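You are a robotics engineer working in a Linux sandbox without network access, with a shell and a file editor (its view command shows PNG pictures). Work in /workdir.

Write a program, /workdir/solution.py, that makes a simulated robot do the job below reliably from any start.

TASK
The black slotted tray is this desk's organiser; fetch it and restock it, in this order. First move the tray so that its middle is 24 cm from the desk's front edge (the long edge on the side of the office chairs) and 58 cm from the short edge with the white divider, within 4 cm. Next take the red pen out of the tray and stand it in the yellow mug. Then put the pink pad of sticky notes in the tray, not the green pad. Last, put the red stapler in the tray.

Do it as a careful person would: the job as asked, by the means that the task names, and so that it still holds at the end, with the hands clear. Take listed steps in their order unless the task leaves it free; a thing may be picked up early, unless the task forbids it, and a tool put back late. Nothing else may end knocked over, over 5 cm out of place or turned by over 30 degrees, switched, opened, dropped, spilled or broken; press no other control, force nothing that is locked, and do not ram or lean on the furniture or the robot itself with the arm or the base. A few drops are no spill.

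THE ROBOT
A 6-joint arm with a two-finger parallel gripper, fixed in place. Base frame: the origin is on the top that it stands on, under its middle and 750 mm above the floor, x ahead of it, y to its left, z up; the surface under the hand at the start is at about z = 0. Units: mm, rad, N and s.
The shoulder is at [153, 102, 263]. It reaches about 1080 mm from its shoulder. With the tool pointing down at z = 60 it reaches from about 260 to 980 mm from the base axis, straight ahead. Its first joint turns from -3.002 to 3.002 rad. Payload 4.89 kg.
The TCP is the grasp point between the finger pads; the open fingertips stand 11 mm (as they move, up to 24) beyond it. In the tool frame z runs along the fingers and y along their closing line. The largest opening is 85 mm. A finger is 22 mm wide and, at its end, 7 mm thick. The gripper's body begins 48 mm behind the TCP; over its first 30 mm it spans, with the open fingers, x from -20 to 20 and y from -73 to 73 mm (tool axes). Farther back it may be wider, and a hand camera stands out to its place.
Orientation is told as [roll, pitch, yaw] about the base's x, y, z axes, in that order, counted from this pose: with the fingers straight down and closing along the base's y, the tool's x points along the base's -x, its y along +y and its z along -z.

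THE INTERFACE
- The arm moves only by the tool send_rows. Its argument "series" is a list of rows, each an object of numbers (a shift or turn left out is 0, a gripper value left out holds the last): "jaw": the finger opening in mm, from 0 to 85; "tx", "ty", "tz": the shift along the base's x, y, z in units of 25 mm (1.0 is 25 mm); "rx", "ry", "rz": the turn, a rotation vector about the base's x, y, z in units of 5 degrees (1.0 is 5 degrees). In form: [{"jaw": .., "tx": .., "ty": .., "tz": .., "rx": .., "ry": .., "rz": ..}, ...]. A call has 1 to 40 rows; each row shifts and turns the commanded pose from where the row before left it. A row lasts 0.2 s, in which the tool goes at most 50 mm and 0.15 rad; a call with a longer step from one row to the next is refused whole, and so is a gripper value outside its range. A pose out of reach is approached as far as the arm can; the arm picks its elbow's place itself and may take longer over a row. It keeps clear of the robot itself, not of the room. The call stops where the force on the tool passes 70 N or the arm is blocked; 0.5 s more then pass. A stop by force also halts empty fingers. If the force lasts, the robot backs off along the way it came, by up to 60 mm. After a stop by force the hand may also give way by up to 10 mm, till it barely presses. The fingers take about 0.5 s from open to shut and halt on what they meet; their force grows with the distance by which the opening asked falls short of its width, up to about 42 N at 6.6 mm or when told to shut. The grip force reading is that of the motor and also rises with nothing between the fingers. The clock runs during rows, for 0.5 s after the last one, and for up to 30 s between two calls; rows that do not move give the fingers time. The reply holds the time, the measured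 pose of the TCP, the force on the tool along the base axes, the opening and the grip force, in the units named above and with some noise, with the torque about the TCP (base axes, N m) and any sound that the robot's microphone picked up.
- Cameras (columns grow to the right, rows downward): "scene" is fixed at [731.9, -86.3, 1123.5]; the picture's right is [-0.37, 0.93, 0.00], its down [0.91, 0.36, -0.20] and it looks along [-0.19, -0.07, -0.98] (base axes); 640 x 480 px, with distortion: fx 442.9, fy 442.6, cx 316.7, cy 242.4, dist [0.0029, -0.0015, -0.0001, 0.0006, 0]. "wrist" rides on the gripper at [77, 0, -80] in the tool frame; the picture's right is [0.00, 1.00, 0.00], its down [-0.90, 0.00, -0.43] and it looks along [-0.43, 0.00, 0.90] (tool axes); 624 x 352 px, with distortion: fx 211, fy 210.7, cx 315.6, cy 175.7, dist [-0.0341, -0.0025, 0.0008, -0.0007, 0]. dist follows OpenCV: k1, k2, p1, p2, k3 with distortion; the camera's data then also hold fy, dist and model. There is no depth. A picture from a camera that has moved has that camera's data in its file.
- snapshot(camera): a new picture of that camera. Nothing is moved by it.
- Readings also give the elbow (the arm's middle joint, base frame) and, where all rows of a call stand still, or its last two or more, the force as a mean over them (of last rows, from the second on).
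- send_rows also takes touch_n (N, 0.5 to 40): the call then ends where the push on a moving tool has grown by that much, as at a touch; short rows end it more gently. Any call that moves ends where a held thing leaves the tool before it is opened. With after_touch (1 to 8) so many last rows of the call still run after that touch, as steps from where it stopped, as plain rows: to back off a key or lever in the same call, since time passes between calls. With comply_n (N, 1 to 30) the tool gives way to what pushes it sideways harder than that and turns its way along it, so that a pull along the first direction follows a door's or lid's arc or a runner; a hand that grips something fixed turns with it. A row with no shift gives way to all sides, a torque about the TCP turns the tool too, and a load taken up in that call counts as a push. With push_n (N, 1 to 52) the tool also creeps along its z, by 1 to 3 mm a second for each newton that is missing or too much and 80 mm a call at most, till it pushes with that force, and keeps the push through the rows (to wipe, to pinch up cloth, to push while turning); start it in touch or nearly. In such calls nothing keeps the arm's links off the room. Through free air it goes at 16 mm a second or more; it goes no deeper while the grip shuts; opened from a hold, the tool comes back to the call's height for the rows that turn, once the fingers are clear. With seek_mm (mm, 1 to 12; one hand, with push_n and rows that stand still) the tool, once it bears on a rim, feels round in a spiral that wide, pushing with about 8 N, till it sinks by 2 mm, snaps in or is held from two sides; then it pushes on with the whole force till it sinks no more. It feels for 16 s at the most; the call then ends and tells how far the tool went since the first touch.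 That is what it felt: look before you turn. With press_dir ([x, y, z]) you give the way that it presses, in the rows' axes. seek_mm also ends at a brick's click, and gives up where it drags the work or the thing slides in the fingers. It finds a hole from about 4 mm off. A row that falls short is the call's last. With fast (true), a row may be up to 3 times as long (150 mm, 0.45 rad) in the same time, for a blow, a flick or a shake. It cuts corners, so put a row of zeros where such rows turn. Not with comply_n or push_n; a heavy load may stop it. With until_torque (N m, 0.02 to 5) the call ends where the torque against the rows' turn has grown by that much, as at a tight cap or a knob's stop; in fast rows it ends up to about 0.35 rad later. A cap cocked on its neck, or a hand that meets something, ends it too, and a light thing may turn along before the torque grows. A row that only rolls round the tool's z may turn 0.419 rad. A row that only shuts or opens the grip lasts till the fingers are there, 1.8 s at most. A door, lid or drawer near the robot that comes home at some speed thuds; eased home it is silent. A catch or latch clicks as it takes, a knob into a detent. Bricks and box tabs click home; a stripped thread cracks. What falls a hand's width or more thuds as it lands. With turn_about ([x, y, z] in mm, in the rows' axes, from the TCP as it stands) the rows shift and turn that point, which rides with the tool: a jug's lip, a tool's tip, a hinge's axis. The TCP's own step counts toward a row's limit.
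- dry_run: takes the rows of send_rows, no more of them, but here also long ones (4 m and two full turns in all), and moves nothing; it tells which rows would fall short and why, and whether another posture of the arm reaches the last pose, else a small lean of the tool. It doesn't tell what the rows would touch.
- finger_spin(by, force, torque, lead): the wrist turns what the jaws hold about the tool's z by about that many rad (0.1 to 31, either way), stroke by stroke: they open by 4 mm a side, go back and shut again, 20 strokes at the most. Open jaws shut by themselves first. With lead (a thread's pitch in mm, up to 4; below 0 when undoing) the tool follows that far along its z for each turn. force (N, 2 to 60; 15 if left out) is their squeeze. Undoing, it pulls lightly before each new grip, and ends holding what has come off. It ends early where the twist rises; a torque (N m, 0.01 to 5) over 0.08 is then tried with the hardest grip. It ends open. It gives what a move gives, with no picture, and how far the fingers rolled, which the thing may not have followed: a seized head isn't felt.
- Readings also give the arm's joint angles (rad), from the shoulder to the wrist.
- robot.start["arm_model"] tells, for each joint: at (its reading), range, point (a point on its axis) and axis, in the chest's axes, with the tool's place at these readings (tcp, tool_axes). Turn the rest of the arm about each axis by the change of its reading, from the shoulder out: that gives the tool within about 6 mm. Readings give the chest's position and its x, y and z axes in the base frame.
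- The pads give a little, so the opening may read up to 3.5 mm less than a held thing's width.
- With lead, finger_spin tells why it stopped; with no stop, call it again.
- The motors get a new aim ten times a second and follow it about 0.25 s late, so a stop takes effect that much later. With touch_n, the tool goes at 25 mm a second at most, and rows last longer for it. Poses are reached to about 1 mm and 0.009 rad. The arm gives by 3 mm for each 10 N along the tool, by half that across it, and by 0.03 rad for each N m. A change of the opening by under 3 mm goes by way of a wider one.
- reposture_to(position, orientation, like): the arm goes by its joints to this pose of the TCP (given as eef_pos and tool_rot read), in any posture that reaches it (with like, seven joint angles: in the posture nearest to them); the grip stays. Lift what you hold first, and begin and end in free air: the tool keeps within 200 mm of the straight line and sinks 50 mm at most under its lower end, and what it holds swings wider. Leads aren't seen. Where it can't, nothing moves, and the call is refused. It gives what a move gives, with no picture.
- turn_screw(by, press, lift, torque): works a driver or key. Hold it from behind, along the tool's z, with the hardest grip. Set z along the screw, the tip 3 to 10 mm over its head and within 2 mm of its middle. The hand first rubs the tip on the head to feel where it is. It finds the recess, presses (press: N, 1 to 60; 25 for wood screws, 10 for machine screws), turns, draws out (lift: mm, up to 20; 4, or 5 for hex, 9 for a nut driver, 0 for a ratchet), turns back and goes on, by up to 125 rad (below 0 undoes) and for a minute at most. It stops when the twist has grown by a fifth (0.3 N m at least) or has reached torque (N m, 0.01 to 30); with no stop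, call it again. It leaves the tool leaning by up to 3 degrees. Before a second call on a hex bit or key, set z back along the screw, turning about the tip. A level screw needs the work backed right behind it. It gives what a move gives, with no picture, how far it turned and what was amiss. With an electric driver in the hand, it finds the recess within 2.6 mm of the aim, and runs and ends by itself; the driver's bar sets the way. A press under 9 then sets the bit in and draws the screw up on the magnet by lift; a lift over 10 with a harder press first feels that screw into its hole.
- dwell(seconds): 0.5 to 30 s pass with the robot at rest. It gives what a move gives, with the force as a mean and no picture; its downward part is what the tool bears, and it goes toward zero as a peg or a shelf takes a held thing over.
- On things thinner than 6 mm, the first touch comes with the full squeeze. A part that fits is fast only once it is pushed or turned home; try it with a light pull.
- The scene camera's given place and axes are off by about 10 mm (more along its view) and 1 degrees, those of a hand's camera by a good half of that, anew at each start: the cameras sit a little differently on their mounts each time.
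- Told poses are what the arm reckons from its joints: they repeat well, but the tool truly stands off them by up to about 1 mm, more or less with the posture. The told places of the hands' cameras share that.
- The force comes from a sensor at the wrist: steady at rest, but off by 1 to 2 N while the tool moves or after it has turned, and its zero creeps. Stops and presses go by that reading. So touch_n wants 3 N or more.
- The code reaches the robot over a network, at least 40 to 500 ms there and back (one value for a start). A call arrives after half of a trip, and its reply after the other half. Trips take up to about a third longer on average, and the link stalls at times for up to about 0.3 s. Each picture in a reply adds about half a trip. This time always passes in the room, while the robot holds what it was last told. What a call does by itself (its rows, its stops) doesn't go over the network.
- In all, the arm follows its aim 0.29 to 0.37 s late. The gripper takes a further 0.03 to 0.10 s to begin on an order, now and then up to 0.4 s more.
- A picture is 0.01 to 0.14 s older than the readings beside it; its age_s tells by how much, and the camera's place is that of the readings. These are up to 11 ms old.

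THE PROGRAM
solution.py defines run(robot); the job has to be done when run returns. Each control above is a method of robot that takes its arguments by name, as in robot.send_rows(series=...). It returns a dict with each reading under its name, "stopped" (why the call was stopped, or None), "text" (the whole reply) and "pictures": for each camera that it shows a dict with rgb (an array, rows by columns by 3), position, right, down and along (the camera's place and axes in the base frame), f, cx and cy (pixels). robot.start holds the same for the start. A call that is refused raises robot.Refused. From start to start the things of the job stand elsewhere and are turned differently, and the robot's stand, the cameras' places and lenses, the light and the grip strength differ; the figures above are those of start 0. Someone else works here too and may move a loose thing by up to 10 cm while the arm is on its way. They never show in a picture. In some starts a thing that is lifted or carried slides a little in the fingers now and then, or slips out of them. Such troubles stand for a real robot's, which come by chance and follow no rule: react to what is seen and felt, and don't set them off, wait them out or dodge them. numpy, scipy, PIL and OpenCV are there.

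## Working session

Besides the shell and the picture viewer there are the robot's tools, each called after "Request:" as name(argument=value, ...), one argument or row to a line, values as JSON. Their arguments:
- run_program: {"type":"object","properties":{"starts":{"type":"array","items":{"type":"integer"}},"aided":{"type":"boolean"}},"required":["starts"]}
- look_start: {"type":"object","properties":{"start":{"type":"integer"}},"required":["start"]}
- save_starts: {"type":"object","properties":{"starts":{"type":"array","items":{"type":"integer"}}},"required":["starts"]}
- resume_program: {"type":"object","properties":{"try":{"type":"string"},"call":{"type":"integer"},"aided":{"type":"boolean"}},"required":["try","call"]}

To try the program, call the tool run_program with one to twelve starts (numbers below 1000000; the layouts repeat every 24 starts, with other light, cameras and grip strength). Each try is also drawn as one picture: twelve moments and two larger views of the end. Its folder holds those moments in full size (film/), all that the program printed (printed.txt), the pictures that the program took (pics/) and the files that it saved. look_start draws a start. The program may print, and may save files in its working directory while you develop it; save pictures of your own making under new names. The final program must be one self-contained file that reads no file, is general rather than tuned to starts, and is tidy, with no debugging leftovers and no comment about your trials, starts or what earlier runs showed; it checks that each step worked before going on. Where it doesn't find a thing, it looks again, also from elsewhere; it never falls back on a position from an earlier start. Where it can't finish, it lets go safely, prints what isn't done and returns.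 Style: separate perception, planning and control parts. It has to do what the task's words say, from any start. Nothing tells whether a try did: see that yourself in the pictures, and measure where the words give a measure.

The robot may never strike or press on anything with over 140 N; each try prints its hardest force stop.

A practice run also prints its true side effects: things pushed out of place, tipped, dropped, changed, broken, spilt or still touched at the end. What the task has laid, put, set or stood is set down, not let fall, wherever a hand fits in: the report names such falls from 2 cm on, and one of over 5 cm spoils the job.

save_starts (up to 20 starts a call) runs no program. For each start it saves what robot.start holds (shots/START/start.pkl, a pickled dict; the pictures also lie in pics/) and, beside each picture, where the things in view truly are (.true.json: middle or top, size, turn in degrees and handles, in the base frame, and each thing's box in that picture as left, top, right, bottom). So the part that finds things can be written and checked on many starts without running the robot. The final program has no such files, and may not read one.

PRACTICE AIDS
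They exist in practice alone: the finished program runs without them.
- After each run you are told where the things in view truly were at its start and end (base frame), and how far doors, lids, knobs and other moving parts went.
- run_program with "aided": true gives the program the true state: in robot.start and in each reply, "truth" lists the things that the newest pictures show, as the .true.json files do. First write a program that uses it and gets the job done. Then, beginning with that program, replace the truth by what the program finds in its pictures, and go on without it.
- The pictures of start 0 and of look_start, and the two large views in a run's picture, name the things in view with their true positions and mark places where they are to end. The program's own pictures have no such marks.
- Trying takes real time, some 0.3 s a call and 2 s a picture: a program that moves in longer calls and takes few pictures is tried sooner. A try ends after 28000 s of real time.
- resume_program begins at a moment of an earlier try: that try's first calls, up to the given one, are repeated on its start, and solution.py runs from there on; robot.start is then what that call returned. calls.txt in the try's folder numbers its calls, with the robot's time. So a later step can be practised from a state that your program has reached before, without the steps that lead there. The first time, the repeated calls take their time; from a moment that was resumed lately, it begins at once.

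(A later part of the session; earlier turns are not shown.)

Request:
run_program(
  starts=[75,76,77,78,79,80,81,82,83,84,85,86],
  aided=true,
)

```text
start 75: the program ran to its end; ended at 382 s after 234 calls; force stops 0; side effects: none; picture: runs/023_start75/film.png
truly, at the start (base frame, mm): letter tray middle [605.0, -328.0, 33.0], turned 45.0 degrees; spare desk top [477.0, -329.0, 0.0], turned -45.0 degrees; pen middle [605.0, -328.0, 9.0], turned -45.0 degrees; mug middle [427.0, 32.0, 48.0], turned 180.0 degrees; sticky notes middle [252.0, -494.0, 5.0], turned 117.0 degrees; letter tray top [605.0, -328.0, 4.0], turned 45.0 degrees; stapler middle [528.0, -575.0, 16.0], turned 74.0 degrees
truly, at the end (base frame, mm): letter tray middle [316.0, -298.0, 33.0], turned 57.0 degrees; spare desk top [477.0, -329.0, 0.0], turned -45.0 degrees; pen middle [429.0, 50.0, 75.0], turned -53.0 degrees; mug middle [427.0, 32.0, 48.0], turned 180.0 degrees; sticky notes middle [258.0, -259.0, 9.0], turned 147.0 degrees; letter tray top [316.0, -298.0, 4.0], turned 57.0 degrees; stapler middle [383.0, -343.0, 20.0], turned 57.0 degrees; stapler arm middle [384.0, -342.0, 45.0], turned to -0.0 degrees (shut 0.0, open 9.0); sticky notes middle [386.0, -646.0, 5.0], turned -45.0 degrees
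truly, parts that move: stapler arm turns from 0 (shut) to 9 (open) degrees: -0 at the start, -0 to -0 on the way, -0 at the end; cable flap turns from 0 (shut) to 88 (open) degrees: 37 at the start, 37 to 37 on the way, 37 at the end
The job is done.

start 76: the program ran to its end; ended at 277 s after 224 calls; force stops 0; side effects: none; picture: runs/023_start76/film.png
truly, at the start (base frame, mm): letter tray middle [692.0, -296.0, 33.0], turned 45.0 degrees; spare desk top [513.0, -293.0, 0.0], turned -45.0 degrees; pen middle [692.0, -296.0, 9.0], turned -45.0 degrees; mug middle [433.0, 96.0, 48.0], turned 105.0 degrees; sticky notes middle [477.0, -462.0, 5.0], turned 3.0 degrees; letter tray top [692.0, -296.0, 4.0], turned 45.0 degrees; stapler middle [605.0, -551.0, 16.0], turned -81.0 degrees
truly, at the end (base frame, mm): letter tray middle [354.0, -249.0, 33.0], turned 25.0 degrees; spare desk top [513.0, -293.0, 0.0], turned -45.0 degrees; pen middle [420.0, 97.0, 76.0], turned -42.0 degrees; mug middle [433.0, 96.0, 48.0], turned 105.0 degrees; sticky notes middle [324.0, -187.0, 9.0], turned 25.0 degrees; letter tray top [354.0, -249.0, 4.0], turned 25.0 degrees; stapler middle [388.0, -324.0, 20.0], turned 25.0 degrees; stapler arm middle [389.0, -323.0, 45.0], turned to -0.0 degrees (shut 0.0, open 9.0); sticky notes middle [473.0, -614.0, 5.0], turned -45.0 degrees
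truly, parts that move: stapler arm turns from 0 (shut) to 9 (open) degrees: -0 at the start, -0 to -0 on the way, -0 at the end; cable flap turns from 0 (shut) to 88 (open) degrees: 37 at the start, 37 to 37 on the way, 37 at the end
The job is done.

start 77: the program ran to its end; ended at 402 s after 248 calls; force stops 0; side effects: none; picture: runs/023_start77/film.png
truly, at the start (base frame, mm): letter tray middle [665.0, -268.0, 33.0], turned 45.0 degrees; spare desk top [477.0, -329.0, 0.0], turned -45.0 degrees; pen middle [665.0, -268.0, 9.0], turned -45.0 degrees; mug middle [454.0, 104.0, 48.0], turned -157.0 degrees; sticky notes middle [723.0, -544.0, 5.0], turned -141.0 degrees; letter tray top [665.0, -268.0, 4.0], turned 45.0 degrees; stapler middle [629.0, -676.0, 16.0], turned 22.0 degrees
truly, at the end (base frame, mm): letter tray middle [316.0, -299.0, 33.0], turned 57.0 degrees; spare desk top [477.0, -329.0, 0.0], turned -45.0 degrees; pen middle [452.0, 126.0, 76.0], turned -44.0 degrees; mug middle [454.0, 104.0, 48.0], turned -157.0 degrees; sticky notes middle [257.0, -261.0, 9.0], turned 147.0 degrees; letter tray top [316.0, -299.0, 4.0], turned 57.0 degrees; stapler middle [383.0, -345.0, 20.0], turned 57.0 degrees; stapler arm middle [384.0, -343.0, 45.0], turned to -0.0 degrees (shut 0.0, open 9.0); sticky notes middle [446.0, -586.0, 5.0], turned -45.0 degrees
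truly, parts that move: stapler arm turns from 0 (shut) to 9 (open) degrees: -0 at the start, -0 to 8.2 on the way, -0 at the end; cable flap turns from 0 (shut) to 88 (open) degrees: 37 at the start, 37 to 37 on the way, 37 at the end
put stapler in tray: fingers met something on their way round stapler.
The job is done.

start 78: the program ran to its end; ended at 368 s after 246 calls; force stops 0; side effects: none; picture: runs/023_start78/film.png
truly, at the start (base frame, mm): letter tray middle [569.0, -173.0, 33.0], turned 45.0 degrees; spare desk top [477.0, -258.0, 0.0], turned -45.0 degrees; pen middle [569.0, -173.0, 9.0], turned -45.0 degrees; mug middle [416.0, 255.0, 48.0], turned -69.0 degrees; sticky notes middle [414.0, -575.0, 5.0], turned -10.0 degrees; letter tray top [569.0, -173.0, 4.0], turned 45.0 degrees; stapler middle [699.0, -447.0, 16.0], turned 36.0 degrees
truly, at the end (base frame, mm): letter tray middle [319.0, -215.0, 33.0], turned 9.0 degrees; spare desk top [477.0, -258.0, 0.0], turned -45.0 degrees; pen middle [391.0, 288.0, 75.0], turned -45.0 degrees; mug middle [417.0, 255.0, 48.0], turned -69.0 degrees; sticky notes middle [333.0, -143.0, 9.0], turned 9.0 degrees; letter tray top [319.0, -215.0, 4.0], turned 9.0 degrees; stapler middle [332.0, -295.0, 20.0], turned 9.0 degrees; stapler arm middle [334.0, -295.0, 45.0], turned to -0.0 degrees (shut 0.0, open 9.0); sticky notes middle [350.0, -491.0, 5.0], turned -45.0 degrees
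truly, parts that move: stapler arm turns from 0 (shut) to 9 (open) degrees: -0 at the start, -0 to -0 on the way, -0 at the end; cable flap turns from 0 (shut) to 88 (open) degrees: 37 at the start, 37 to 37 on the way, 37 at the end
The job is done.

start 79: the program ran to its end; ended at 389 s after 258 calls; force stops 0; side effects: none; picture: runs/023_start79/film.png
truly, at the start (base frame, mm): letter tray middle [726.0, -207.0, 33.0], turned 45.0 degrees; spare desk top [513.0, -293.0, 0.0], turned -45.0 degrees; pen middle [726.0, -207.0, 9.0], turned -45.0 degrees; mug middle [429.0, 107.0, 48.0], turned 72.0 degrees; sticky notes middle [721.0, -472.0, 5.0], turned -36.0 degrees; letter tray top [726.0, -207.0, 4.0], turned 45.0 degrees; stapler middle [553.0, -720.0, 16.0], turned 151.0 degrees
truly, at the end (base frame, mm): letter tray middle [347.0, -248.0, 33.0], turned 57.0 degrees; spare desk top [513.0, -293.0, 0.0], turned -45.0 degrees; pen middle [407.0, 107.0, 75.0], turned -46.0 degrees; mug middle [429.0, 107.0, 48.0], turned 72.0 degrees; sticky notes middle [288.0, -210.0, 9.0], turned -32.0 degrees; letter tray top [347.0, -248.0, 4.0], turned 57.0 degrees; stapler middle [412.0, -294.0, 20.0], turned 57.0 degrees; stapler arm middle [413.0, -292.0, 45.0], turned to -0.0 degrees (shut 0.0, open 9.0); sticky notes middle [507.0, -525.0, 5.0], turned -45.0 degrees
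truly, parts that move: stapler arm turns from 0 (shut) to 9 (open) degrees: -0 at the start, -0 to -0 on the way, -0 at the end; cable flap turns from 0 (shut) to 88 (open) degrees: 37 at the start, 37 to 37 on the way, 37 at the end
The job is done.

start 80: the program ran to its end; ended at 389 s after 244 calls; force stops 0; side effects: none; picture: runs/023_start80/film.png
truly, at the start (base frame, mm): letter tray middle [626.0, -231.0, 33.0], turned 45.0 degrees; spare desk top [513.0, -293.0, 0.0], turned -45.0 degrees; pen middle [626.0, -231.0, 9.0], turned -45.0 degrees; mug middle [530.0, 156.0, 48.0], turned -18.0 degrees; sticky notes middle [523.0, -668.0, 5.0], turned 104.0 degrees; letter tray top [626.0, -231.0, 4.0], turned 45.0 degrees; stapler middle [672.0, -653.0, 16.0], turned 153.0 degrees
truly, at the end (base frame, mm): letter tray middle [347.0, -259.0, 33.0], turned 53.0 degrees; spare desk top [513.0, -293.0, 0.0], turned -45.0 degrees; pen middle [498.0, 180.0, 75.0], turned -51.0 degrees; mug middle [530.0, 156.0, 48.0], turned -18.0 degrees; sticky notes middle [293.0, -218.0, 9.0], turned 53.0 degrees; letter tray top [347.0, -259.0, 4.0], turned 53.0 degrees; stapler middle [411.0, -310.0, 20.0], turned 53.0 degrees; stapler arm middle [412.0, -309.0, 45.0], turned to -0.0 degrees (shut 0.0, open 9.0); sticky notes middle [407.0, -549.0, 5.0], turned -45.0 degrees
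truly, parts that move: stapler arm turns from 0 (shut) to 9 (open) degrees: -0 at the start, -0 to -0 on the way, -0 at the end; cable flap turns from 0 (shut) to 88 (open) degrees: 37 at the start, 37 to 37 on the way, 37 at the end
The job is done.

start 81: the program ran to its end; ended at 448 s after 271 calls; force stops 0; side effects: none; picture: runs/023_start81/film.png
truly, at the start (base frame, mm): letter tray middle [677.0, -256.0, 33.0], turned 45.0 degrees; spare desk top [548.0, -258.0, 0.0], turned -45.0 degrees; pen middle [677.0, -256.0, 9.0], turned -45.0 degrees; mug middle [616.0, 105.0, 48.0], turned -70.0 degrees; sticky notes middle [598.0, -504.0, 5.0], turned -100.0 degrees; letter tray top [677.0, -256.0, 4.0], turned 45.0 degrees; stapler middle [785.0, -533.0, 16.0], turned -149.0 degrees
truly, at the end (base frame, mm): letter tray middle [374.0, -216.0, 33.0], turned 41.0 degrees; spare desk top [548.0, -258.0, 0.0], turned -45.0 degrees; pen middle [592.0, 139.0, 75.0], turned -48.0 degrees; mug middle [616.0, 105.0, 48.0], turned -70.0 degrees; sticky notes middle [329.0, -165.0, 9.0], turned -139.0 degrees; letter tray top [374.0, -216.0, 4.0], turned 41.0 degrees; stapler middle [426.0, -279.0, 20.0], turned -139.0 degrees; stapler arm middle [425.0, -279.0, 45.0], turned to -0.0 degrees (shut 0.0, open 9.0); sticky notes middle [458.0, -574.0, 5.0], turned -45.0 degrees
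truly, parts that move: stapler arm turns from 0 (shut) to 9 (open) degrees: -0 at the start, -0 to -0 on the way, -0 at the end; cable flap turns from 0 (shut) to 88 (open) degrees: 37 at the start, 37 to 37 on the way, 37 at the end
put stapler in tray: stapler is no longer where it was.
The job is done.

start 82: the program ran to its end; ended at 389 s after 271 calls; force stops 0; side effects: none; picture: runs/023_start82/film.png
truly, at the start (base frame, mm): letter tray middle [755.0, -178.0, 33.0], turned 45.0 degrees; spare desk top [548.0, -258.0, 0.0], turned -45.0 degrees; pen middle [755.0, -178.0, 9.0], turned -45.0 degrees; mug middle [566.0, 139.0, 48.0], turned -24.0 degrees; sticky notes middle [639.0, -371.0, 5.0], turned -125.0 degrees; letter tray top [755.0, -178.0, 4.0], turned 45.0 degrees; stapler middle [837.0, -493.0, 16.0], turned -124.0 degrees
truly, at the end (base frame, mm): letter tray middle [373.0, -213.0, 33.0], turned 41.0 degrees; spare desk top [548.0, -258.0, 0.0], turned -45.0 degrees; pen middle [532.0, 164.0, 76.0], turned -47.0 degrees; mug middle [566.0, 139.0, 48.0], turned -24.0 degrees; sticky notes middle [327.0, -161.0, 9.0], turned -139.0 degrees; letter tray top [373.0, -213.0, 4.0], turned 41.0 degrees; stapler middle [426.0, -274.0, 20.0], turned -139.0 degrees; stapler arm middle [425.0, -275.0, 45.0], turned to -0.0 degrees (shut 0.0, open 9.0); sticky notes middle [536.0, -496.0, 5.0], turned -45.0 degrees
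truly, parts that move: stapler arm turns from 0 (shut) to 9 (open) degrees: -0 at the start, -0 to -0 on the way, -0 at the end; cable flap turns from 0 (shut) to 88 (open) degrees: 37 at the start, 37 to 37 on the way, 37 at the end
The job is done.

start 83: the program ran to its end; ended at 438 s after 302 calls; force stops 0; side effects: none; picture: runs/023_start83/film.png
truly, at the start (base frame, mm): letter tray middle [744.0, -119.0, 33.0], turned 45.0 degrees; spare desk top [513.0, -223.0, 0.0], turned -45.0 degrees; pen middle [744.0, -119.0, 10.0], turned -45.0 degrees; mug middle [476.0, 195.0, 48.0], turned -5.0 degrees; sticky notes middle [596.0, -264.0, 5.0], turned -14.0 degrees; letter tray top [744.0, -119.0, 5.0], turned 45.0 degrees; stapler middle [666.0, -581.0, 16.0], turned -108.0 degrees
truly, at the end (base frame, mm): letter tray middle [359.0, -179.0, 33.0], turned 69.0 degrees; spare desk top [513.0, -223.0, 0.0], turned -45.0 degrees; pen middle [442.0, 215.0, 75.0], turned -53.0 degrees; mug middle [476.0, 195.0, 48.0], turned -5.0 degrees; sticky notes middle [321.0, -166.0, 9.0], turned -21.0 degrees; letter tray top [359.0, -179.0, 4.0], turned 69.0 degrees; stapler middle [434.0, -208.0, 20.0], turned -111.0 degrees; stapler arm middle [434.0, -209.0, 45.0], turned to -0.0 degrees (shut 0.0, open 9.0); sticky notes middle [525.0, -437.0, 5.0], turned -45.0 degrees
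truly, parts that move: stapler arm turns from 0 (shut) to 9 (open) degrees: -0 at the start, -0 to -0 on the way, -0 at the end; cable flap turns from 0 (shut) to 88 (open) degrees: 37 at the start, 37 to 37 on the way, 37 at the end
The job is done.

start 84: the program ran to its end; ended at 362 s after 258 calls; force stops 0; side effects: none; picture: runs/023_start84/film.png
truly, at the start (base frame, mm): letter tray middle [645.0, -249.0, 33.0], turned 45.0 degrees; spare desk top [513.0, -293.0, 0.0], turned -45.0 degrees; pen middle [645.0, -249.0, 9.0], turned -45.0 degrees; mug middle [349.0, 144.0, 48.0], turned 98.0 degrees; sticky notes middle [747.0, -513.0, 5.0], turned 177.0 degrees; letter tray top [645.0, -249.0, 4.0], turned 45.0 degrees; stapler middle [581.0, -588.0, 16.0], turned -114.0 degrees; stapler arm middle [581.0, -590.0, 41.0], turned to -0.0 degrees (shut 0.0, open 9.0)
truly, at the end (base frame, mm): letter tray middle [350.0, -251.0, 33.0], turned 57.0 degrees; spare desk top [513.0, -293.0, 0.0], turned -45.0 degrees; pen middle [334.0, 144.0, 76.0], turned -48.0 degrees; mug middle [349.0, 144.0, 48.0], turned 98.0 degrees; sticky notes middle [292.0, -214.0, 9.0], turned 147.0 degrees; letter tray top [350.0, -251.0, 4.0], turned 57.0 degrees; stapler middle [417.0, -296.0, 20.0], turned -122.0 degrees; stapler arm middle [416.0, -297.0, 45.0], turned to -0.0 degrees (shut 0.0, open 9.0); sticky notes middle [426.0, -567.0, 5.0], turned -45.0 degrees
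truly, parts that move: stapler arm turns from 0 (shut) to 9 (open) degrees: -0 at the start, -0 to -0 on the way, -0 at the end; cable flap turns from 0 (shut) to 88 (open) degrees: 37 at the start, 37 to 37 on the way, 37 at the end
The job is done.

start 85: the program ran to its end; ended at 368 s after 243 calls; force stops 0; side effects: none; picture: runs/023_start85/film.png
truly, at the start (base frame, mm): letter tray middle [723.0, -210.0, 33.0], turned 45.0 degrees; spare desk top [513.0, -293.0, 0.0], turned -45.0 degrees; pen middle [723.0, -210.0, 9.0], turned -45.0 degrees; mug middle [478.0, 216.0, 48.0], turned 73.0 degrees; sticky notes middle [704.0, -514.0, 5.0], turned 92.0 degrees; letter tray top [723.0, -210.0, 4.0], turned 45.0 degrees; stapler middle [872.0, -519.0, 16.0], turned 117.0 degrees
truly, at the end (base frame, mm): letter tray middle [347.0, -250.0, 33.0], turned 57.0 degrees; spare desk top [513.0, -293.0, 0.0], turned -45.0 degrees; pen middle [458.0, 218.0, 75.0], turned -54.0 degrees; mug middle [478.0, 216.0, 48.0], turned 73.0 degrees; sticky notes middle [289.0, -213.0, 9.0], turned 147.0 degrees; letter tray top [347.0, -250.0, 4.0], turned 57.0 degrees; stapler middle [414.0, -295.0, 20.0], turned 58.0 degrees; stapler arm middle [415.0, -294.0, 45.0], turned to -0.0 degrees (shut 0.0, open 9.0); sticky notes middle [504.0, -529.0, 5.0], turned -45.0 degrees
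truly, parts that move: stapler arm turns from 0 (shut) to 9 (open) degrees: -0 at the start, -0 to -0 on the way, -0 at the end; cable flap turns from 0 (shut) to 88 (open) degrees: 37 at the start, 37 to 37 on the way, 37 at the end
The job is done.

start 86: the program ran to its end; ended at 1244 s after 969 calls; force stops 0; side effects: stapler tipped; picture: runs/023_start86/film.png
truly, at the start (base frame, mm): letter tray middle [629.0, -304.0, 33.0], turned 45.0 degrees; spare desk top [513.0, -293.0, 0.0], turned -45.0 degrees; pen middle [629.0, -304.0, 9.0], turned -45.0 degrees; mug middle [513.0, -69.0, 48.0], turned 39.0 degrees; sticky notes middle [569.0, -522.0, 5.0], turned 37.0 degrees; letter tray top [629.0, -304.0, 4.0], turned 45.0 degrees; stapler middle [751.0, -593.0, 16.0], turned -72.0 degrees
truly, at the end (base frame, mm): letter tray middle [250.0, -222.0, 33.0], turned 71.0 degrees; spare desk top [513.0, -293.0, 0.0], turned -45.0 degrees; pen middle [482.0, -64.0, 75.0], turned -44.0 degrees; mug middle [513.0, -69.0, 48.0], turned 39.0 degrees; sticky notes middle [185.0, -201.0, 9.0], turned 71.0 degrees; letter tray top [250.0, -222.0, 4.0], turned 71.0 degrees; stapler middle [473.0, -249.0, 19.0], turned -123.0 degrees; stapler arm middle [493.0, -264.0, 18.0], turned to -0.0 degrees (shut 0.0, open 9.0); sticky notes middle [410.0, -622.0, 5.0], turned -45.0 degrees
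truly, parts that move: stapler arm turns from 0 (shut) to 9 (open) degrees: -0 at the start, -0 to -0 on the way, -0 at the end; cable flap turns from 0 (shut) to 88 (open) degrees: 37 at the start, 37 to 37 on the way, 37 at the end
put stapler in tray: stapler is nowhere to be seen.
put stapler in tray: stapler is nowhere to be seen.
put stapler in tray: stapler is nowhere to be seen.
put stapler in tray: stapler is nowhere to be seen.
put stapler in tray: stapler is nowhere to be seen.
put stapler in tray: stapler is nowhere to be seen.
put stapler in tray: stapler is nowhere to be seen.
put stapler in tray: stapler is nowhere to be seen.
put stapler in tray: stapler is nowhere to be seen.
put stapler in tray: stapler is nowhere to be seen.
put stapler in tray: stapler is nowhere to be seen.
put stapler in tray: stapler is nowhere to be seen.
Stopping: Setback('could not put stapler in tray').
Not done: put stapler in tray.
```

```bash
cd /workdir && ls runs | tail -14 && ./lg 023_start86 "approach stapler" 45 170
```

```text
022_start73
022_start74
023_start75
023_start76
023_start77
023_start78
023_start79
023_start80
023_start81
023_start82
023_start83
023_start84
023_start85
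023_start86
approach stapler (751.4,-593.1,0 y107.6) -> ((748,-584,25.4 [0,0,-72]),62,5,(418,-278,58.4 [0,0,-119]),(413.4,-286.4,4 y60.8)) mark (337.8,-245.5,0 y-45.4) [7.3s]
send n=1 t=261.9 (748,-583,104 [0,0,-72]) gap=61.9 g=0 F=[-0.8,-0.9,0.2] 
snap 62 w take:stapler<transfer:stapler<stock:stapler 
confirm stapler m=0.96 d=0.5
send n=27 {touch_n: 5} t=268.2 (748,-583,25.7 [0,0,-72]) gap=61.9 g=0 F=[-0.2,0.5,0.5] T:stapler[730,-535,16,-73,0] 
snap 63 w take:stapler<transfer:stapler<stock:stapler 
confirm stapler m=0.70 d=6.8
send n=3 t=270 (748,-584,26.4 [0,0,-72]) gap=37.6 g=35 F=[-0.9,0.1,3.2] [-0.09,-0.01,0.02] T:stapler[732,-535,16,-72,0] 
snap 64 w carry:stapler<transfer:stapler<stock:stapler 
send n=2 t=271.2 (749,-583,57.5 [0,0,-72]) gap=37.6 g=35 F=[-0.2,0.4,-2.7] [-0.15,-0.07,-0.01] 
snap 65 w carry:stapler<transfer:stapler<stock:stapler 
sunk stapler 0 true [] 
send n=13 t=274.7 (638,-401,58.7 [0,0,-119]) gap=37.6 g=35 F=[-0.6,-1.1,-2] [0.04,0,-0.01] 
snap 66 w carry:stapler<transfer:stapler<stock:stapler 
sunk stapler 0 true [] 
send n=8 t=277.1 (528,-340,58.4 [0,0,-119]) gap=37.6 g=35 F=[-0.4,-0.9,-2.4] [0.02,0.02,-0.02] 
snap 67 w carry:stapler<transfer:stapler<stock:stapler 
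sunk stapler 0 true [] 
send n=3 t=278.6 (496,-321,58.1 [0,0,-119]) gap=37.6 g=35 F=[0.6,-1.4,-2.2] [0.09,0.1,-0.05] T:lettertray[325,-240,33,62,0] stickynotes[265,-209,9,62,0] 
snap 68 w carry:stapler<transfer:stapler<stock:stapler 
sunk stapler 0 true [] 
send n=6 t=280.6 (418,-277,58.3 [0,0,-119]) gap=37.6 g=35 F=[-0.1,-1.1,-2.2] [0.03,0.02,-0.03] T:lettertray[252,-223,33,71,0] stickynotes[188,-202,9,70,0] 
snap 69 w carry:stapler<transfer:stapler<stock:stapler 
sunk stapler 0 true [] 
send n=11 {touch_n: 6} t=283.2 (418,-277,38.8 [0,0,-119]) gap=37.6 g=35 F=[-0.6,0.3,-2.4] [-0.12,-0.04,0.01] row 9: the force on the tool chang 
send n=5 {touch_n: 6} t=284.1 (418,-278,38.9 [0,0,-119]) gap=37.6 g=34 F=[-0.4,0.1,-2.6] [-0.1,0,0] row 2: the force on the tool chang 
send n=2 t=285.4 (418,-278,38.8 [0,0,-119]) gap=43.7 g=5 F=[0.9,-0.9,-0.1] T:lettertray[250,-222,33,71,0] stickynotes[186,-201,9,71,0] stapler[444,-231,25,-119,12] 
send n=2 t=286.7 (418,-278,38.8 [0,0,-119]) gap=62.3 g=1 F=[-0.2,-0.4,-0.3] T:stapler[447,-233,24,-120,27] 
send n=6 t=288.6 (418,-277,108.8 [0,0,-119]) gap=62.3 g=0 F=[-0.2,-0.1,-0.6] T:stapler[473,-249,19,-123,91] 
send n=18 t=293.1 (436,-306,198.4 [0,6,-39]) gap=85 g=0 F=[0.6,1.5,0.4] 
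snap 70 w look_at:stapler<locate:stapler 
send n=14 t=297.1 (442,-276,198.9 [0,7,21]) gap=85 g=0 F=[1.1,3,0.5] 
snap 71 w look_at:stapler<locate:stapler 
send n=27 t=303.7 (409,-316,199 [0,6,-99]) gap=85 g=0 F=[0,0,0.7] 
snap 72 w look_at:stapler<locate:stapler 
snap 73 s <genexpr><leads:stapler<locate:stapler 
send n=33 t=311.7 (424,75,374.9 [0,25,35]) gap=85 g=0 F=[1.2,2.7,1.4] 
snap 74 w overviews<leads:stapler 
send n=8 t=314.4 (532,68,319.7 [0,18,60]) gap=85 g=0 F=[1.6,4.1,0.6] 
snap 75 w overviews<leads:stapler 
send n=28 t=321.1 (617,-408,368.9 [0,20,-45]) gap=85 g=0 F=[0.4,1.6,1.7] 
snap 76 w overviews<leads:stapler 
send n=23 t=326.8 (582,-521,342.6 [0,15,-135]) gap=85 g=0 F=[0.2,-0.1,1.2] 
snap 77 w overviews<leads:stapler 
send n=25 t=333 (532,-298,198.8 [0,6,-32]) gap=85 g=0 F=[0.8,1.6,0.5] 
```

```bash
cd /workdir && cat src/e_job.py && cat src/d_control.py
```

```text
# ======================================================================================
# The job
# ======================================================================================

ATTEMPTS = 12
BYSTANDERS = ("pink pad", "green pad", "stapler", "black pen", "mug")

# Places of the hand camera (x, y, z, heading, pitch), counted from the desk's front edge
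# abreast of the robot: two that show the divider and the back, two that show the rest.
OVERVIEWS = ((240, 500, 480, 80, 25), (340, 560, 420, 105, 18),
             (680, 330, 470, 0, 20), (780, 280, 440, -90, 15))

# Places of the TCP round a pad (heading, ahead, to the left, height) that bring the pad
# into different parts of the picture.
CALIBRATION_VIEWS = ((-80, 0, 130, 130), (-80, 60, -130, 130), (0, 0, 0, 115),
                     (70, 70, 140, 170), (70, -10, -140, 170))


def required(value, otherwise):
    if value is None:
        raise Setback(otherwise)
    return value


class Job:
    """Does the steps in their order and checks each with a fresh look."""

    def __init__(self, robot):
        self.kinematics = Kinematics(robot.start)
        self.arm = Arm(robot, self.kinematics)
        self.world = World(None)
        self.planner = Planner(self.kinematics, self.world)
        self.front = None
        self.load = None
        self.fallen = set()
        self.steps = {
            "move the tray to its place": (self.tray_is_placed, self.move_tray),
            "stand the red pen in the mug": (self.pen_is_stood, self.stand_pen),
            "put the pink pad in the tray": (lambda: self.is_stocked("pink pad"),
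                                             lambda: self.stock("pink pad")),
            "put the stapler in the tray": (lambda: self.is_stocked("stapler"),
                                            lambda: self.stock("stapler"))}
        self.done = set()

    # ---- Course of the job

    def run(self):
        """Goes through the steps until one pass finds that all of them hold."""
        self.survey()
        for _ in range(4):
            if not any([self.see_to(step) for step in self.steps]):
                return

    def see_to(self, step):
        """Works at a step until it is seen to hold; tells whether there was anything to do."""
        holds, act = self.steps[step]
        self.done.discard(step)
        for attempt in range(ATTEMPTS + 1):
            try:
                if attempt in (4, 8):
                    self.look_around(attempt // 4)
                if holds():
                    self.done.add(step)
                    return attempt > 0
                if attempt < ATTEMPTS:
                    act()
            except Setback as setback:
                print(f"Trying to {step}: {setback}.")
                self.let_go()
        raise Setback(f"could not {step}")

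    def let_go(self):
        """Sets down whatever the hand still holds, opens it and lifts it clear."""
        for action in (self.set_down_here, self.release_here, self.lift_clear, self.lift_clear):
            try:
                action()
            except Setback as setback:
                print(f"Letting go: {setback}.")

    def set_down_here(self):
        if self.load and self.holding():
            self.arm.touch_down(self.arm.tool[2, 3] - lowest(self.arm.tool, self.hand()), 3)

    def release_here(self):
        if self.load:
            name, grip = self.load
            last = self.arm.tool @ grip.held
            self.release()
            self.world.expect(name, pose(*last[:2, 3], yaw=yaw_of(last)))
            self.fallen.add(name)

    def lift_clear(self):
        self.arm.move(self.planner.raised(self.arm.tool, self.hand(), TRAVEL_HEIGHT), step=25)

    # ---- Looking

    def hand(self):
        """Points of the hand and of what it holds, in the tool frame."""
        if self.load is None:
            return hand_points(round(self.arm.gap))
        name, grip = self.load
        return np.concatenate([hand_points(grip.width), to_world(grip.held, thing_points(name))])

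    def way_to(self, tool):
        """A way through free air that the robot says it can follow, or None."""
        ways = self.planner.travels(self.arm.tool, tool, self.hand())
        return next(filter(self.arm.reaches, ways), None)

    def go_to(self, tool, jaw=None):
        way = required(self.way_to(tool), "the arm finds no way there")
        self.arm.move(*way[:-1])
        self.arm.move(way[-1], jaw=jaw)

    def look_from(self, tool):
        self.go_to(tool, 85 if self.arm.gap < 80 else None)
        return self.arm.look()

    def overviews(self, turn):
        """Views of the whole desk from high up; each `turn` gives other ones."""
        for x, y, z, heading, pitch in OVERVIEWS:
            eye = (x + 40 * turn, y - 30 * turn, z)
            tool = self.front @ tool_pose(eye, heading + 20 * turn, pitch, point=CAMERA_IN_TOOL)
            if self.way_to(tool):
                yield self.look_from(tool)

    def survey(self):
        """Calibrates the hand camera, measures the desk and finds the things on it."""
        arm, world = self.arm, self.world
        self.front = self.rough_front_edge()
        world.desk = Desk(self.front @ pose(x=-200), 850.0, 0.0)
        views = []
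        for turn in range(3):
            for view in self.overviews(turn):
                world.notice(view, SHAPES)
                views.append(view)
            if self.calibrate(views[-2:]):
                for view in views:
                    view.remount(arm.mount)
                desk = measure_desk(views)
                if desk:
                    world.desk, world.seen = desk, {}
                    for view in views:
                        world.notice(view, SHAPES)
                    return
        raise Setback("could not measure the desk")

    def look_around(self, turn):
        """Replaces what is known of the things by what new overviews show."""
        fresh = World(self.world.desk)
        fresh.seen = {name: seen for name, seen in self.world.seen.items() if name == "tray"}
        for view in self.overviews(turn):
            fresh.notice(view, BYSTANDERS)
        self.world.seen.update(fresh.seen)

    def rough_front_edge(self):
        for bearing in (None, -50, -10):
            if bearing is not None:
                self.arm.move(tool_pose(to_world(pose(yaw=bearing), (550, 0, 400)), bearing))
            front = find_front_edge([self.arm.look("scene"), self.arm.look()])
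            self.arm.white.pop("wrist")
            if front is not None:
                return front
        raise Setback("could not see the desk's front edge")

    def calibrate(self, high_views):
        """Looks at a pad from several sides to learn how the hand camera truly sits."""
        pads = [name for name in ("green pad", "pink pad") if name in self.world.seen]
        for target in pads:
            place = self.world[target][:3, 3]
            views = list(high_views)
            for heading, ahead, left, height in CALIBRATION_VIEWS:
                tool = (pose(*place[:2], yaw=self.kinematics.bearing(place) + heading)
                        @ tool_pose((ahead, left, height)))
                if np.isfinite(self.planner.strain(tool)):
                    views.append(self.look_from(tool))
            seen = {name: list(self.clear_sightings(name, views)) for name in pads}
            for names in (pads, [target]) if len(seen[target]) >= 4 else ():
                mount, error = calibrate({name: seen[name] for name in names if seen[name]})
                if error < 1.3:
                    self.arm.mount = mount
                    return True
            high_views = []
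        return False

    def clear_sightings(self, name, views):
        for view in views:
            found = self.world.find(view, name, 0.95)
            if found and found.match > 0.8:
                yield view, found.pose

    def look_at(self, name, frame, turn=0):
        """Looks closely at where a thing should be; gives the view and the sighting."""
        tool = next(filter(self.way_to, self.planner.viewpoints(name, frame, turn)), None)
        if tool is None:
            return None, None
        view = self.look_from(tool)
        self.world.notice(view, [other for other in BYSTANDERS if other != name])
        return view, self.world.find(view, name)

    def leads(self, name):
        """Places where a thing may be: where it last was, then where wider looks show it."""
        if name in self.world.seen:
            yield self.world[name]
        scene = (self.arm.look("scene") for _ in range(1))
        for view in itertools.chain(scene, self.overviews(0), self.overviews(2)):
            found = self.world.find(view, name)
            if found:
                yield found.pose

    def locate(self, name):
        """Finds a thing and measures its pose from close by; gives that view."""
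        for frame in self.leads(name):
            for turn in (0, 60, -60):
                view, found = self.look_at(name, frame, turn)
                if found and apart(found.pose, frame) < 70 and found.visible > 0.75:
                    self.world.seen[name] = found
                    return view
                frame = found.pose if found else frame
        self.world.seen.pop(name, None)
        raise Setback(f"the {name} is nowhere to be seen")

    # ---- Handling

    def holding(self):
        width = self.load[1].width
        return max(width - 5, 1.0) < self.arm.gap < width + 6

    def within_reach(self, plan):
        there = self.way_to(plan.grip.hover)
        return there and self.arm.reaches([*there, plan.grip.tool, *plan.way,
                                           shifted(plan.goal, -5 * UP)])

    def approach(self, name, plans):
        """Hovers over a thing, following it if it has moved, and gives the plan for it.

        `plans` yields the possible plans, the best first; without any, None is given.
        """
        world, view = self.world, None
        for _ in range(5):
            plan = next(filter(self.within_reach, plans()), None)
            if plan is None or view and apart(plan.grip.hover, view.tool) < 35:
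                return plan
            view = self.look_from(plan.grip.hover)
            world.notice(view, [other for other in BYSTANDERS if other != name])
            found = confirm(view, name, world[name]) if name == "tray" else world.find(view, name)
            if found is None:
                break
            world.seen[name] = found
        raise Setback(f"the {name} is no longer where it was")

    def take(self, name, grip):
        """Sinks round a thing, makes sure that it is still there, and grips it."""
        arm, style, frame = self.arm, GRIP_STYLES[name], self.world[name]
        open_hand = hand_points(grip.opening)
        self.go_to(at_height(grip.tool, open_hand, TRAY_HEIGHT + 20), grip.opening)
        required(confirm(arm.look(), name, frame), f"the {name} is no longer where it was")
        if style.feel:
            rest = at_height(grip.tool, open_hand, frame[2, 3])[2, 3]
            blocked = arm.touch_down(rest, 5) > 5
            arm.rise(grip.tool[2, 3] - rest)
        else:
            blocked = arm.touch_down(grip.tool[2, 3], 0, 5) > 4
        if blocked:
            raise Setback(f"the fingers met something on their way round the {name}")
        required(confirm(arm.look(), name, frame), f"the {name} is not between the fingers")
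        arm.fingers(grip.width + 3, grip.width - 14)
        self.load = name, grip
        if not self.holding():
            raise Setback(f"the fingers closed to {arm.gap:.0f} mm, which isn't the {name}")

    def release(self):
        """Loosens the fingers so that the load settles between them, then opens them."""
        (name, grip), self.load = self.load, None
        self.fallen.discard(name)
        self.arm.fingers(grip.width + 4)
        self.arm.fingers(grip.opening)

    def move_load(self, *waypoints, step=25.0):
        for waypoint in waypoints:
            self.arm.move(waypoint, step=step)
            if not self.holding():
                raise Setback(f"the {self.load[0]} slipped out of the fingers")

    def sunk(self, gripped, view):
        """How far the load has sunk in the fingers; the tray is judged by what lies in it."""
        name, grip = self.load
        if name == "pen":
            return pen_sinkage(gripped, view, grip.held)
        return min((sinkage(gripped, view, mark, self.world[mark])
                    for mark in self.world.moving_with(name) if mark != "tray"), default=0.0)

    def carry(self, way):
        """Carries the load along a way, and looks at each halt whether it has slid.

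        A load that has is lifted clear of what it is over, and given up at the next free place.
        """
        (name, grip), lift = self.load, 0.0
        gripped = self.arm.look()
        for halt in way:
            self.move_load(shifted(halt, lift * UP))
            sunk = self.sunk(gripped, self.arm.look())
            if sunk > SLIDE_ALLOWANCE or lift:
                if self.planner.is_free_below(name, halt @ grip.held):
                    raise Setback(f"the {name} has slid in the fingers")
                lift = max(lift, min(sunk, 35) + STAPLER_GAPE)
                self.move_load(shifted(halt, lift * UP))

    def transfer(self, name, plan):
        """Takes a thing, carries it low and sets it down."""
        arm, (grip, way, goal) = self.arm, plan
        self.take(name, grip)
        self.carry(way)
        self.move_load(shifted(goal, min(way[-1][2, 3] - goal[2, 3], 35) * UP))
        early = arm.touch_down(goal[2, 3], 4, 6 if name in ("tray", "stapler") else 4)
        if not self.holding():
            raise Setback(f"the {name} slipped out of the fingers")
        if early > grip.sag + 4:
            raise Setback(f"the {name} touched down {early:.0f} mm early")
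        self.release()
        self.world.expect(name, goal @ grip.held)
        arm.move(at_height(arm.tool, self.hand(), TRAY_HEIGHT + 25), step=20)

    def set_aside(self, name):
        """Moves a thing to an open place, where it is out of the way and easy to grip."""
        planner = self.planner
        plan = self.approach(name, lambda: planner.transfers(name, planner.spots_aside(name)))
        self.transfer(name, required(plan, f"the hand can't get at the {name}"))

    # ---- The tray

    def tray_is_placed(self):
        self.locate("tray")
        miss = apart(self.world["tray"], self.planner.tray_mark())
        return miss < PLACE_TOLERANCE - 12 and "tray" not in self.fallen

    def move_tray(self):
        world, planner = self.world, self.planner
        for name in ("mug", "stapler", "pink pad"):
            if name == "mug" or name not in world.seen:
                self.locate(name)
        plan = self.approach("tray", lambda: planner.transfers("tray", planner.tray_spots()))
        for name in ("pink pad", "stapler") if plan is None else ():
            if planner.tray_spots(ignoring=[name]):
                self.locate(name)
                self.set_aside(name)
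                return
        riders = {name: np.linalg.inv(world["tray"]) @ world[name]
                  for name in world.moving_with("tray")}
        try:
            self.transfer("tray", required(plan, "there is no way for the tray"))
        finally:
            tray = self.arm.tool @ plan.grip.held if self.load else world["tray"]
            for name, place in riders.items():
                world.expect(name, pose(*tray[:2, 3], yaw=yaw_of(tray)) @ place)

    # ---- The pen

    def pen_is_stood(self):
        world = self.world
        view = self.locate("mug")
        world.pen_in_mug = pen_shows_in_mug(view, world["mug"])
        if world.pen_in_mug:
            world.seen.pop("pen", None)
            if "pen" in self.fallen:
                print("The pen slipped into the mug before it was set down.")
                self.fallen.discard("pen")
        return world.pen_in_mug

    def stand_pen(self):
        arm, world = self.arm, self.world
        if "pen" not in world.seen:
            world.expect("pen", shifted(world["tray"], TRAY_FLOOR * UP))
        self.locate("pen")
        plan = self.approach("pen", self.planner.pen_transfers)
        if plan is None:
            self.set_aside("pen")
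            return
        self.take("pen", plan.grip)
        self.carry(plan.way)
        self.lower_pen(plan.grip, yaw_of(plan.goal @ TOOL_DOWN))
        self.release()
        del world.seen["pen"]
        world.pen_in_mug = True
        arm.move(shifted(arm.tool @ pose(z=-45), 25 * UP), step=12)

    def lower_pen(self, grip, heading):
        """Lowers the held pen to the mug's floor; if that fails, the hand goes back as it came."""
        trail = [self.arm.tool]

        def advance(*waypoints):
            for waypoint in waypoints:
                self.move_load(waypoint)
                trail.append(waypoint)

        try:
            advance(self.pen_drop(heading).ready)
            self.look_at_held_pen(grip)
            drop = self.pen_drop(heading)
            advance(drop.high, drop.above)
            self.look_at_held_pen(grip)
            drop = self.pen_drop(heading)
            advance(drop.above)
            if self.arm.touch_down(drop.rest[2, 3], 6, 3) > 15 or not self.holding():
                raise Setback("the pen did not reach the mug's floor")
        except Setback:
            self.move_load(*reversed(trail))
            raise

    def look_at_held_pen(self, grip):
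        """Takes in how the pen sits in the fingers now, and where the mug is."""
        view = self.arm.look()
        held = required(pen_in_hand(view, grip.held), "the pen has shifted in the fingers")
        self.load = "pen", grip._replace(held=held)
        self.world.notice(view, ["mug"])

    def pen_drop(self, heading):
        drops = self.planner.pen_drops(self.load[1].held, heading)
        return required(cheapest(drops), "the mug is out of reach")

    # ---- The pad and the stapler

    def lies_in_tray(self, name):
        return in_tray(self.world["tray"], to_world(self.world[name], thing_points(name)), 2).all()

    def is_stocked(self, name):
        self.locate(name)
        return self.lies_in_tray(name) and name not in self.fallen

    def stock(self, name):
        planner = self.planner
        plan = self.approach(name, lambda: planner.transfers(name, planner.spots_in_tray(name)))
        if plan:
            self.transfer(name, plan)
        elif self.lies_in_tray(name):
            print(f"The {name} slipped into the tray, where the hand can't set it down anew.")
            self.fallen.discard(name)
        else:
            self.set_aside(name)


def run(robot):
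    job = Job(robot)
    try:
        job.run()
    except Exception as trouble:
        print(f"Stopping: {trouble!r}.")
    if job.world.desk:
        job.let_go()
    left = [step for step in job.steps if step not in job.done]
    print("Not done: " + "; ".join(left) + "." if left else "The job is done.")


# ======================================================================================
# Control
# ======================================================================================

MOST_ROWS = 40


class Setback(Exception):
    """An action didn't work out; it may after a fresh look."""


class Arm:
    """Moves the tool along poses, works the fingers and takes pictures."""

    def __init__(self, robot, kinematics):
        self.robot, self.kinematics = robot, kinematics
        self.reading = robot.start
        self.mount = np.eye(4)
        self.white = {}

    @property
    def tool(self):
        return tool_pose(self.reading["eef_pos"], *np.degrees(self.reading["tool_rot"])[::-1])

    @property
    def gap(self):
        return float(np.clip(self.reading["finger_gap"], 0, 85))

    def look(self, camera="wrist"):
        picture = self.robot.snapshot(camera=camera)["pictures"][camera]
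        hand = (self.tool, self.gap, self.mount) if camera == "wrist" else ()
        view = View(picture, self.white.get(camera), *hand)
        self.white[camera] = view.white
        return view

    def rows(self, poses):
        rows = []
        for a, b in zip([self.tool] + poses, poses):
            turn = Rotation.from_matrix(b[:3, :3] @ a[:3, :3].T).as_rotvec(degrees=True)
            values = np.r_[(b[:3, 3] - a[:3, 3]) / 25, turn / 5].tolist()
            rows.append(dict(zip(("tx", "ty", "tz", "rx", "ry", "rz"), values)))
        return rows

    def reaches(self, waypoints):
        """Asks the robot whether it could follow these waypoints; nothing moves."""
        for step in (80, 160, 400):
            poses = [tool for start, end in zip([self.tool] + waypoints, waypoints)
                     for tool in self.kinematics.glide(start, end, step, step / 3)]
            if len(poses) <= MOST_ROWS:
                break
        try:
            answer = self.robot.dry_run(series=self.rows(poses[:MOST_ROWS]))
        except self.robot.Refused:
            return False
        return not answer.get("would fall short")

    def send(self, rows, **options):
        """Runs rows and tells why they were stopped, if they were."""
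        for first in range(0, len(rows), MOST_ROWS):
            try:
                self.reading = self.robot.send_rows(series=rows[first:first + MOST_ROWS], **options)
            except self.robot.Refused as refusal:
                raise Setback(f"a move was refused: {refusal}") from refusal
            if self.reading["stopped"]:
                return self.reading["stopped"]
        return None

    def move(self, *waypoints, step=45.0, jaw=None):
        """Goes through free air from waypoint to waypoint, by at most `step` a row."""
        for goal in waypoints:
            if np.allclose(goal, self.tool, atol=(0.01, 0.01, 0.01, 0.8)) and jaw is None:
                continue
            rows = self.rows(self.kinematics.glide(self.tool, goal, step))
            if jaw is not None:
                rows[0]["jaw"], jaw = float(jaw), None
            stopped = self.send(rows)
            if stopped or np.linalg.norm(goal[:3, 3] - self.tool[:3, 3]) > 8:
                raise Setback(f"a move ended early ({stopped or 'it fell short'})")

    def rise(self, by):
        self.send([{"tz": float(by) / 25}])

    def lower(self, z, force=4.0):
        """Sinks slowly to a height of the TCP; tells whether a touch ended that."""
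        depth = self.tool[2, 3] - z
        count = max(int(np.ceil(depth / 3)), 1)
        touched = self.send([{"tz": float(-depth / count / 25)}] * count, touch_n=force)
        if not touched and self.tool[2, 3] > z + 5:
            raise Setback("the arm can't go low enough here")
        return bool(touched)

    def touch_down(self, z, beyond, force=4.0):
        """Sinks until a touch that is expected at z; tells how far above z that came.

        An early stop is tried once more, as the force reading wavers while the tool moves.
        """
        if self.lower(z - beyond, force) and self.tool[2, 3] > z + 2.5:
            self.lower(z - beyond, force)
        return self.tool[2, 3] - z

    def fingers(self, *openings):
        """Takes the fingers through these openings and lets them settle."""
        self.send([{"jaw": float(np.clip(jaw, 0, 85))} for jaw in openings] + [{}])
```

```bash
cd /workdir && grep -n "lettertray\[" runs/023_start86/log.txt | cut -c1-200; grep -n "approach" runs/023_start86/log.txt | cut -c1-200; ls runs/023_start86; ls runs/023_start86/pics | sed -n '120,145p'
```

```text
1:snap 0 s rough_front_edge<survey<g:survey  T:lettertray[629,-304,33,45,0] pen[629,-304,9,-45,0] mug[513,-69,48,39,0] stickynotes[569,-522,5,37,0] stapler[751,-593,16,-72,0]
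226:send n=3  t=278.6 (496,-321,58.1 [0.0, 0.0, -119.0]) gap=37.6 g=35 F=[0.6, -1.4, -2.2] [0.09, 0.1, -0.05]   T:lettertray[325,-240,33,62,0] stickynotes[265,-209,9,62,0] 
229:send n=6  t=280.6 (418,-277,58.3 [0.0, 0.0, -119.0]) gap=37.6 g=35 F=[-0.1, -1.1, -2.2] [0.03, 0.02, -0.03]   T:lettertray[252,-223,33,71,0] stickynotes[188,-202,9,70,0] 
234:send n=2  t=285.4 (418,-278,38.8 [0.0, 0.0, -119.0]) gap=43.7 g=5 F=[0.9, -0.9, -0.1]    T:lettertray[250,-222,33,71,0] stickynotes[186,-201,9,71,0] stapler[444,-231,25,-119,12] 
39:snap 13 w approach:tray<g:approach 
41:approach tray (630.1,-304.8,0.0 y-44.9) -> ('(542,-393,51.8 [3.0, 0.0, -45.0])', 34.0, 11, '(282,-355,84.8 [3.0, 0.0, -29.0])', '(342.8,-245.5,-0.0 y-28.9)') mark (337.8,-245.5,0.0 y-45.4) [5.4s]
101:snap 31 w approach:pen<g:approach 
105:approach pen (344.9,-244.8,4.0 y-29.8) -> ('(307,-223,28.9 [0.0, 0.0, -30.0])', 30.0, 9, '(597,-177,57.9 [0.0, 0.0, -45.0])', '(627.7,-208.3,30.0 y-45.4)') mark (337.8,-245.5,0.0 y-45.4) [14.4s]
164:snap 48 w approach:pink pad<g:approach 
165:approach pink pad (569.2,-522.4,0.0 y126.8) -> ('(569,-522,15.4 [0.0, 0.0, -53.0])', 85.0, 7, '(282,-213,48.4 [0.0, 0.0, -29.0])', '(282.5,-213.1,4.0 y150.8)') mark (337.8,-245.5,0.0 y-45.4) [13.3
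207:snap 61 w approach:stapler<g:approach 
208:approach stapler (751.4,-593.1,0.0 y107.6) -> ('(748,-584,25.4 [0.0, 0.0, -72.0])', 62.0, 5, '(418,-278,58.4 [0.0, 0.0, -119.0])', '(413.4,-286.4,4.0 y60.8)') mark (337.8,-245.5,0.0 y-45.4) [7.3s]
calls.txt
film
film.png
log.txt
pics
printed.txt
rec.pkl
solution.py
201_wrist.png
203_wrist.json
203_wrist.png
205_wrist.json
205_wrist.png
207_wrist.json
207_wrist.png
209_wrist.json
209_wrist.png
212_wrist.json
212_wrist.png
214_wrist.json
214_wrist.png
223_wrist.json
223_wrist.png
227_wrist.json
227_wrist.png
232_wrist.json
232_wrist.png
238_wrist.json
238_wrist.png
240_wrist.json
240_wrist.png
242_wrist.json
242_wrist.png
244_wrist.json
```

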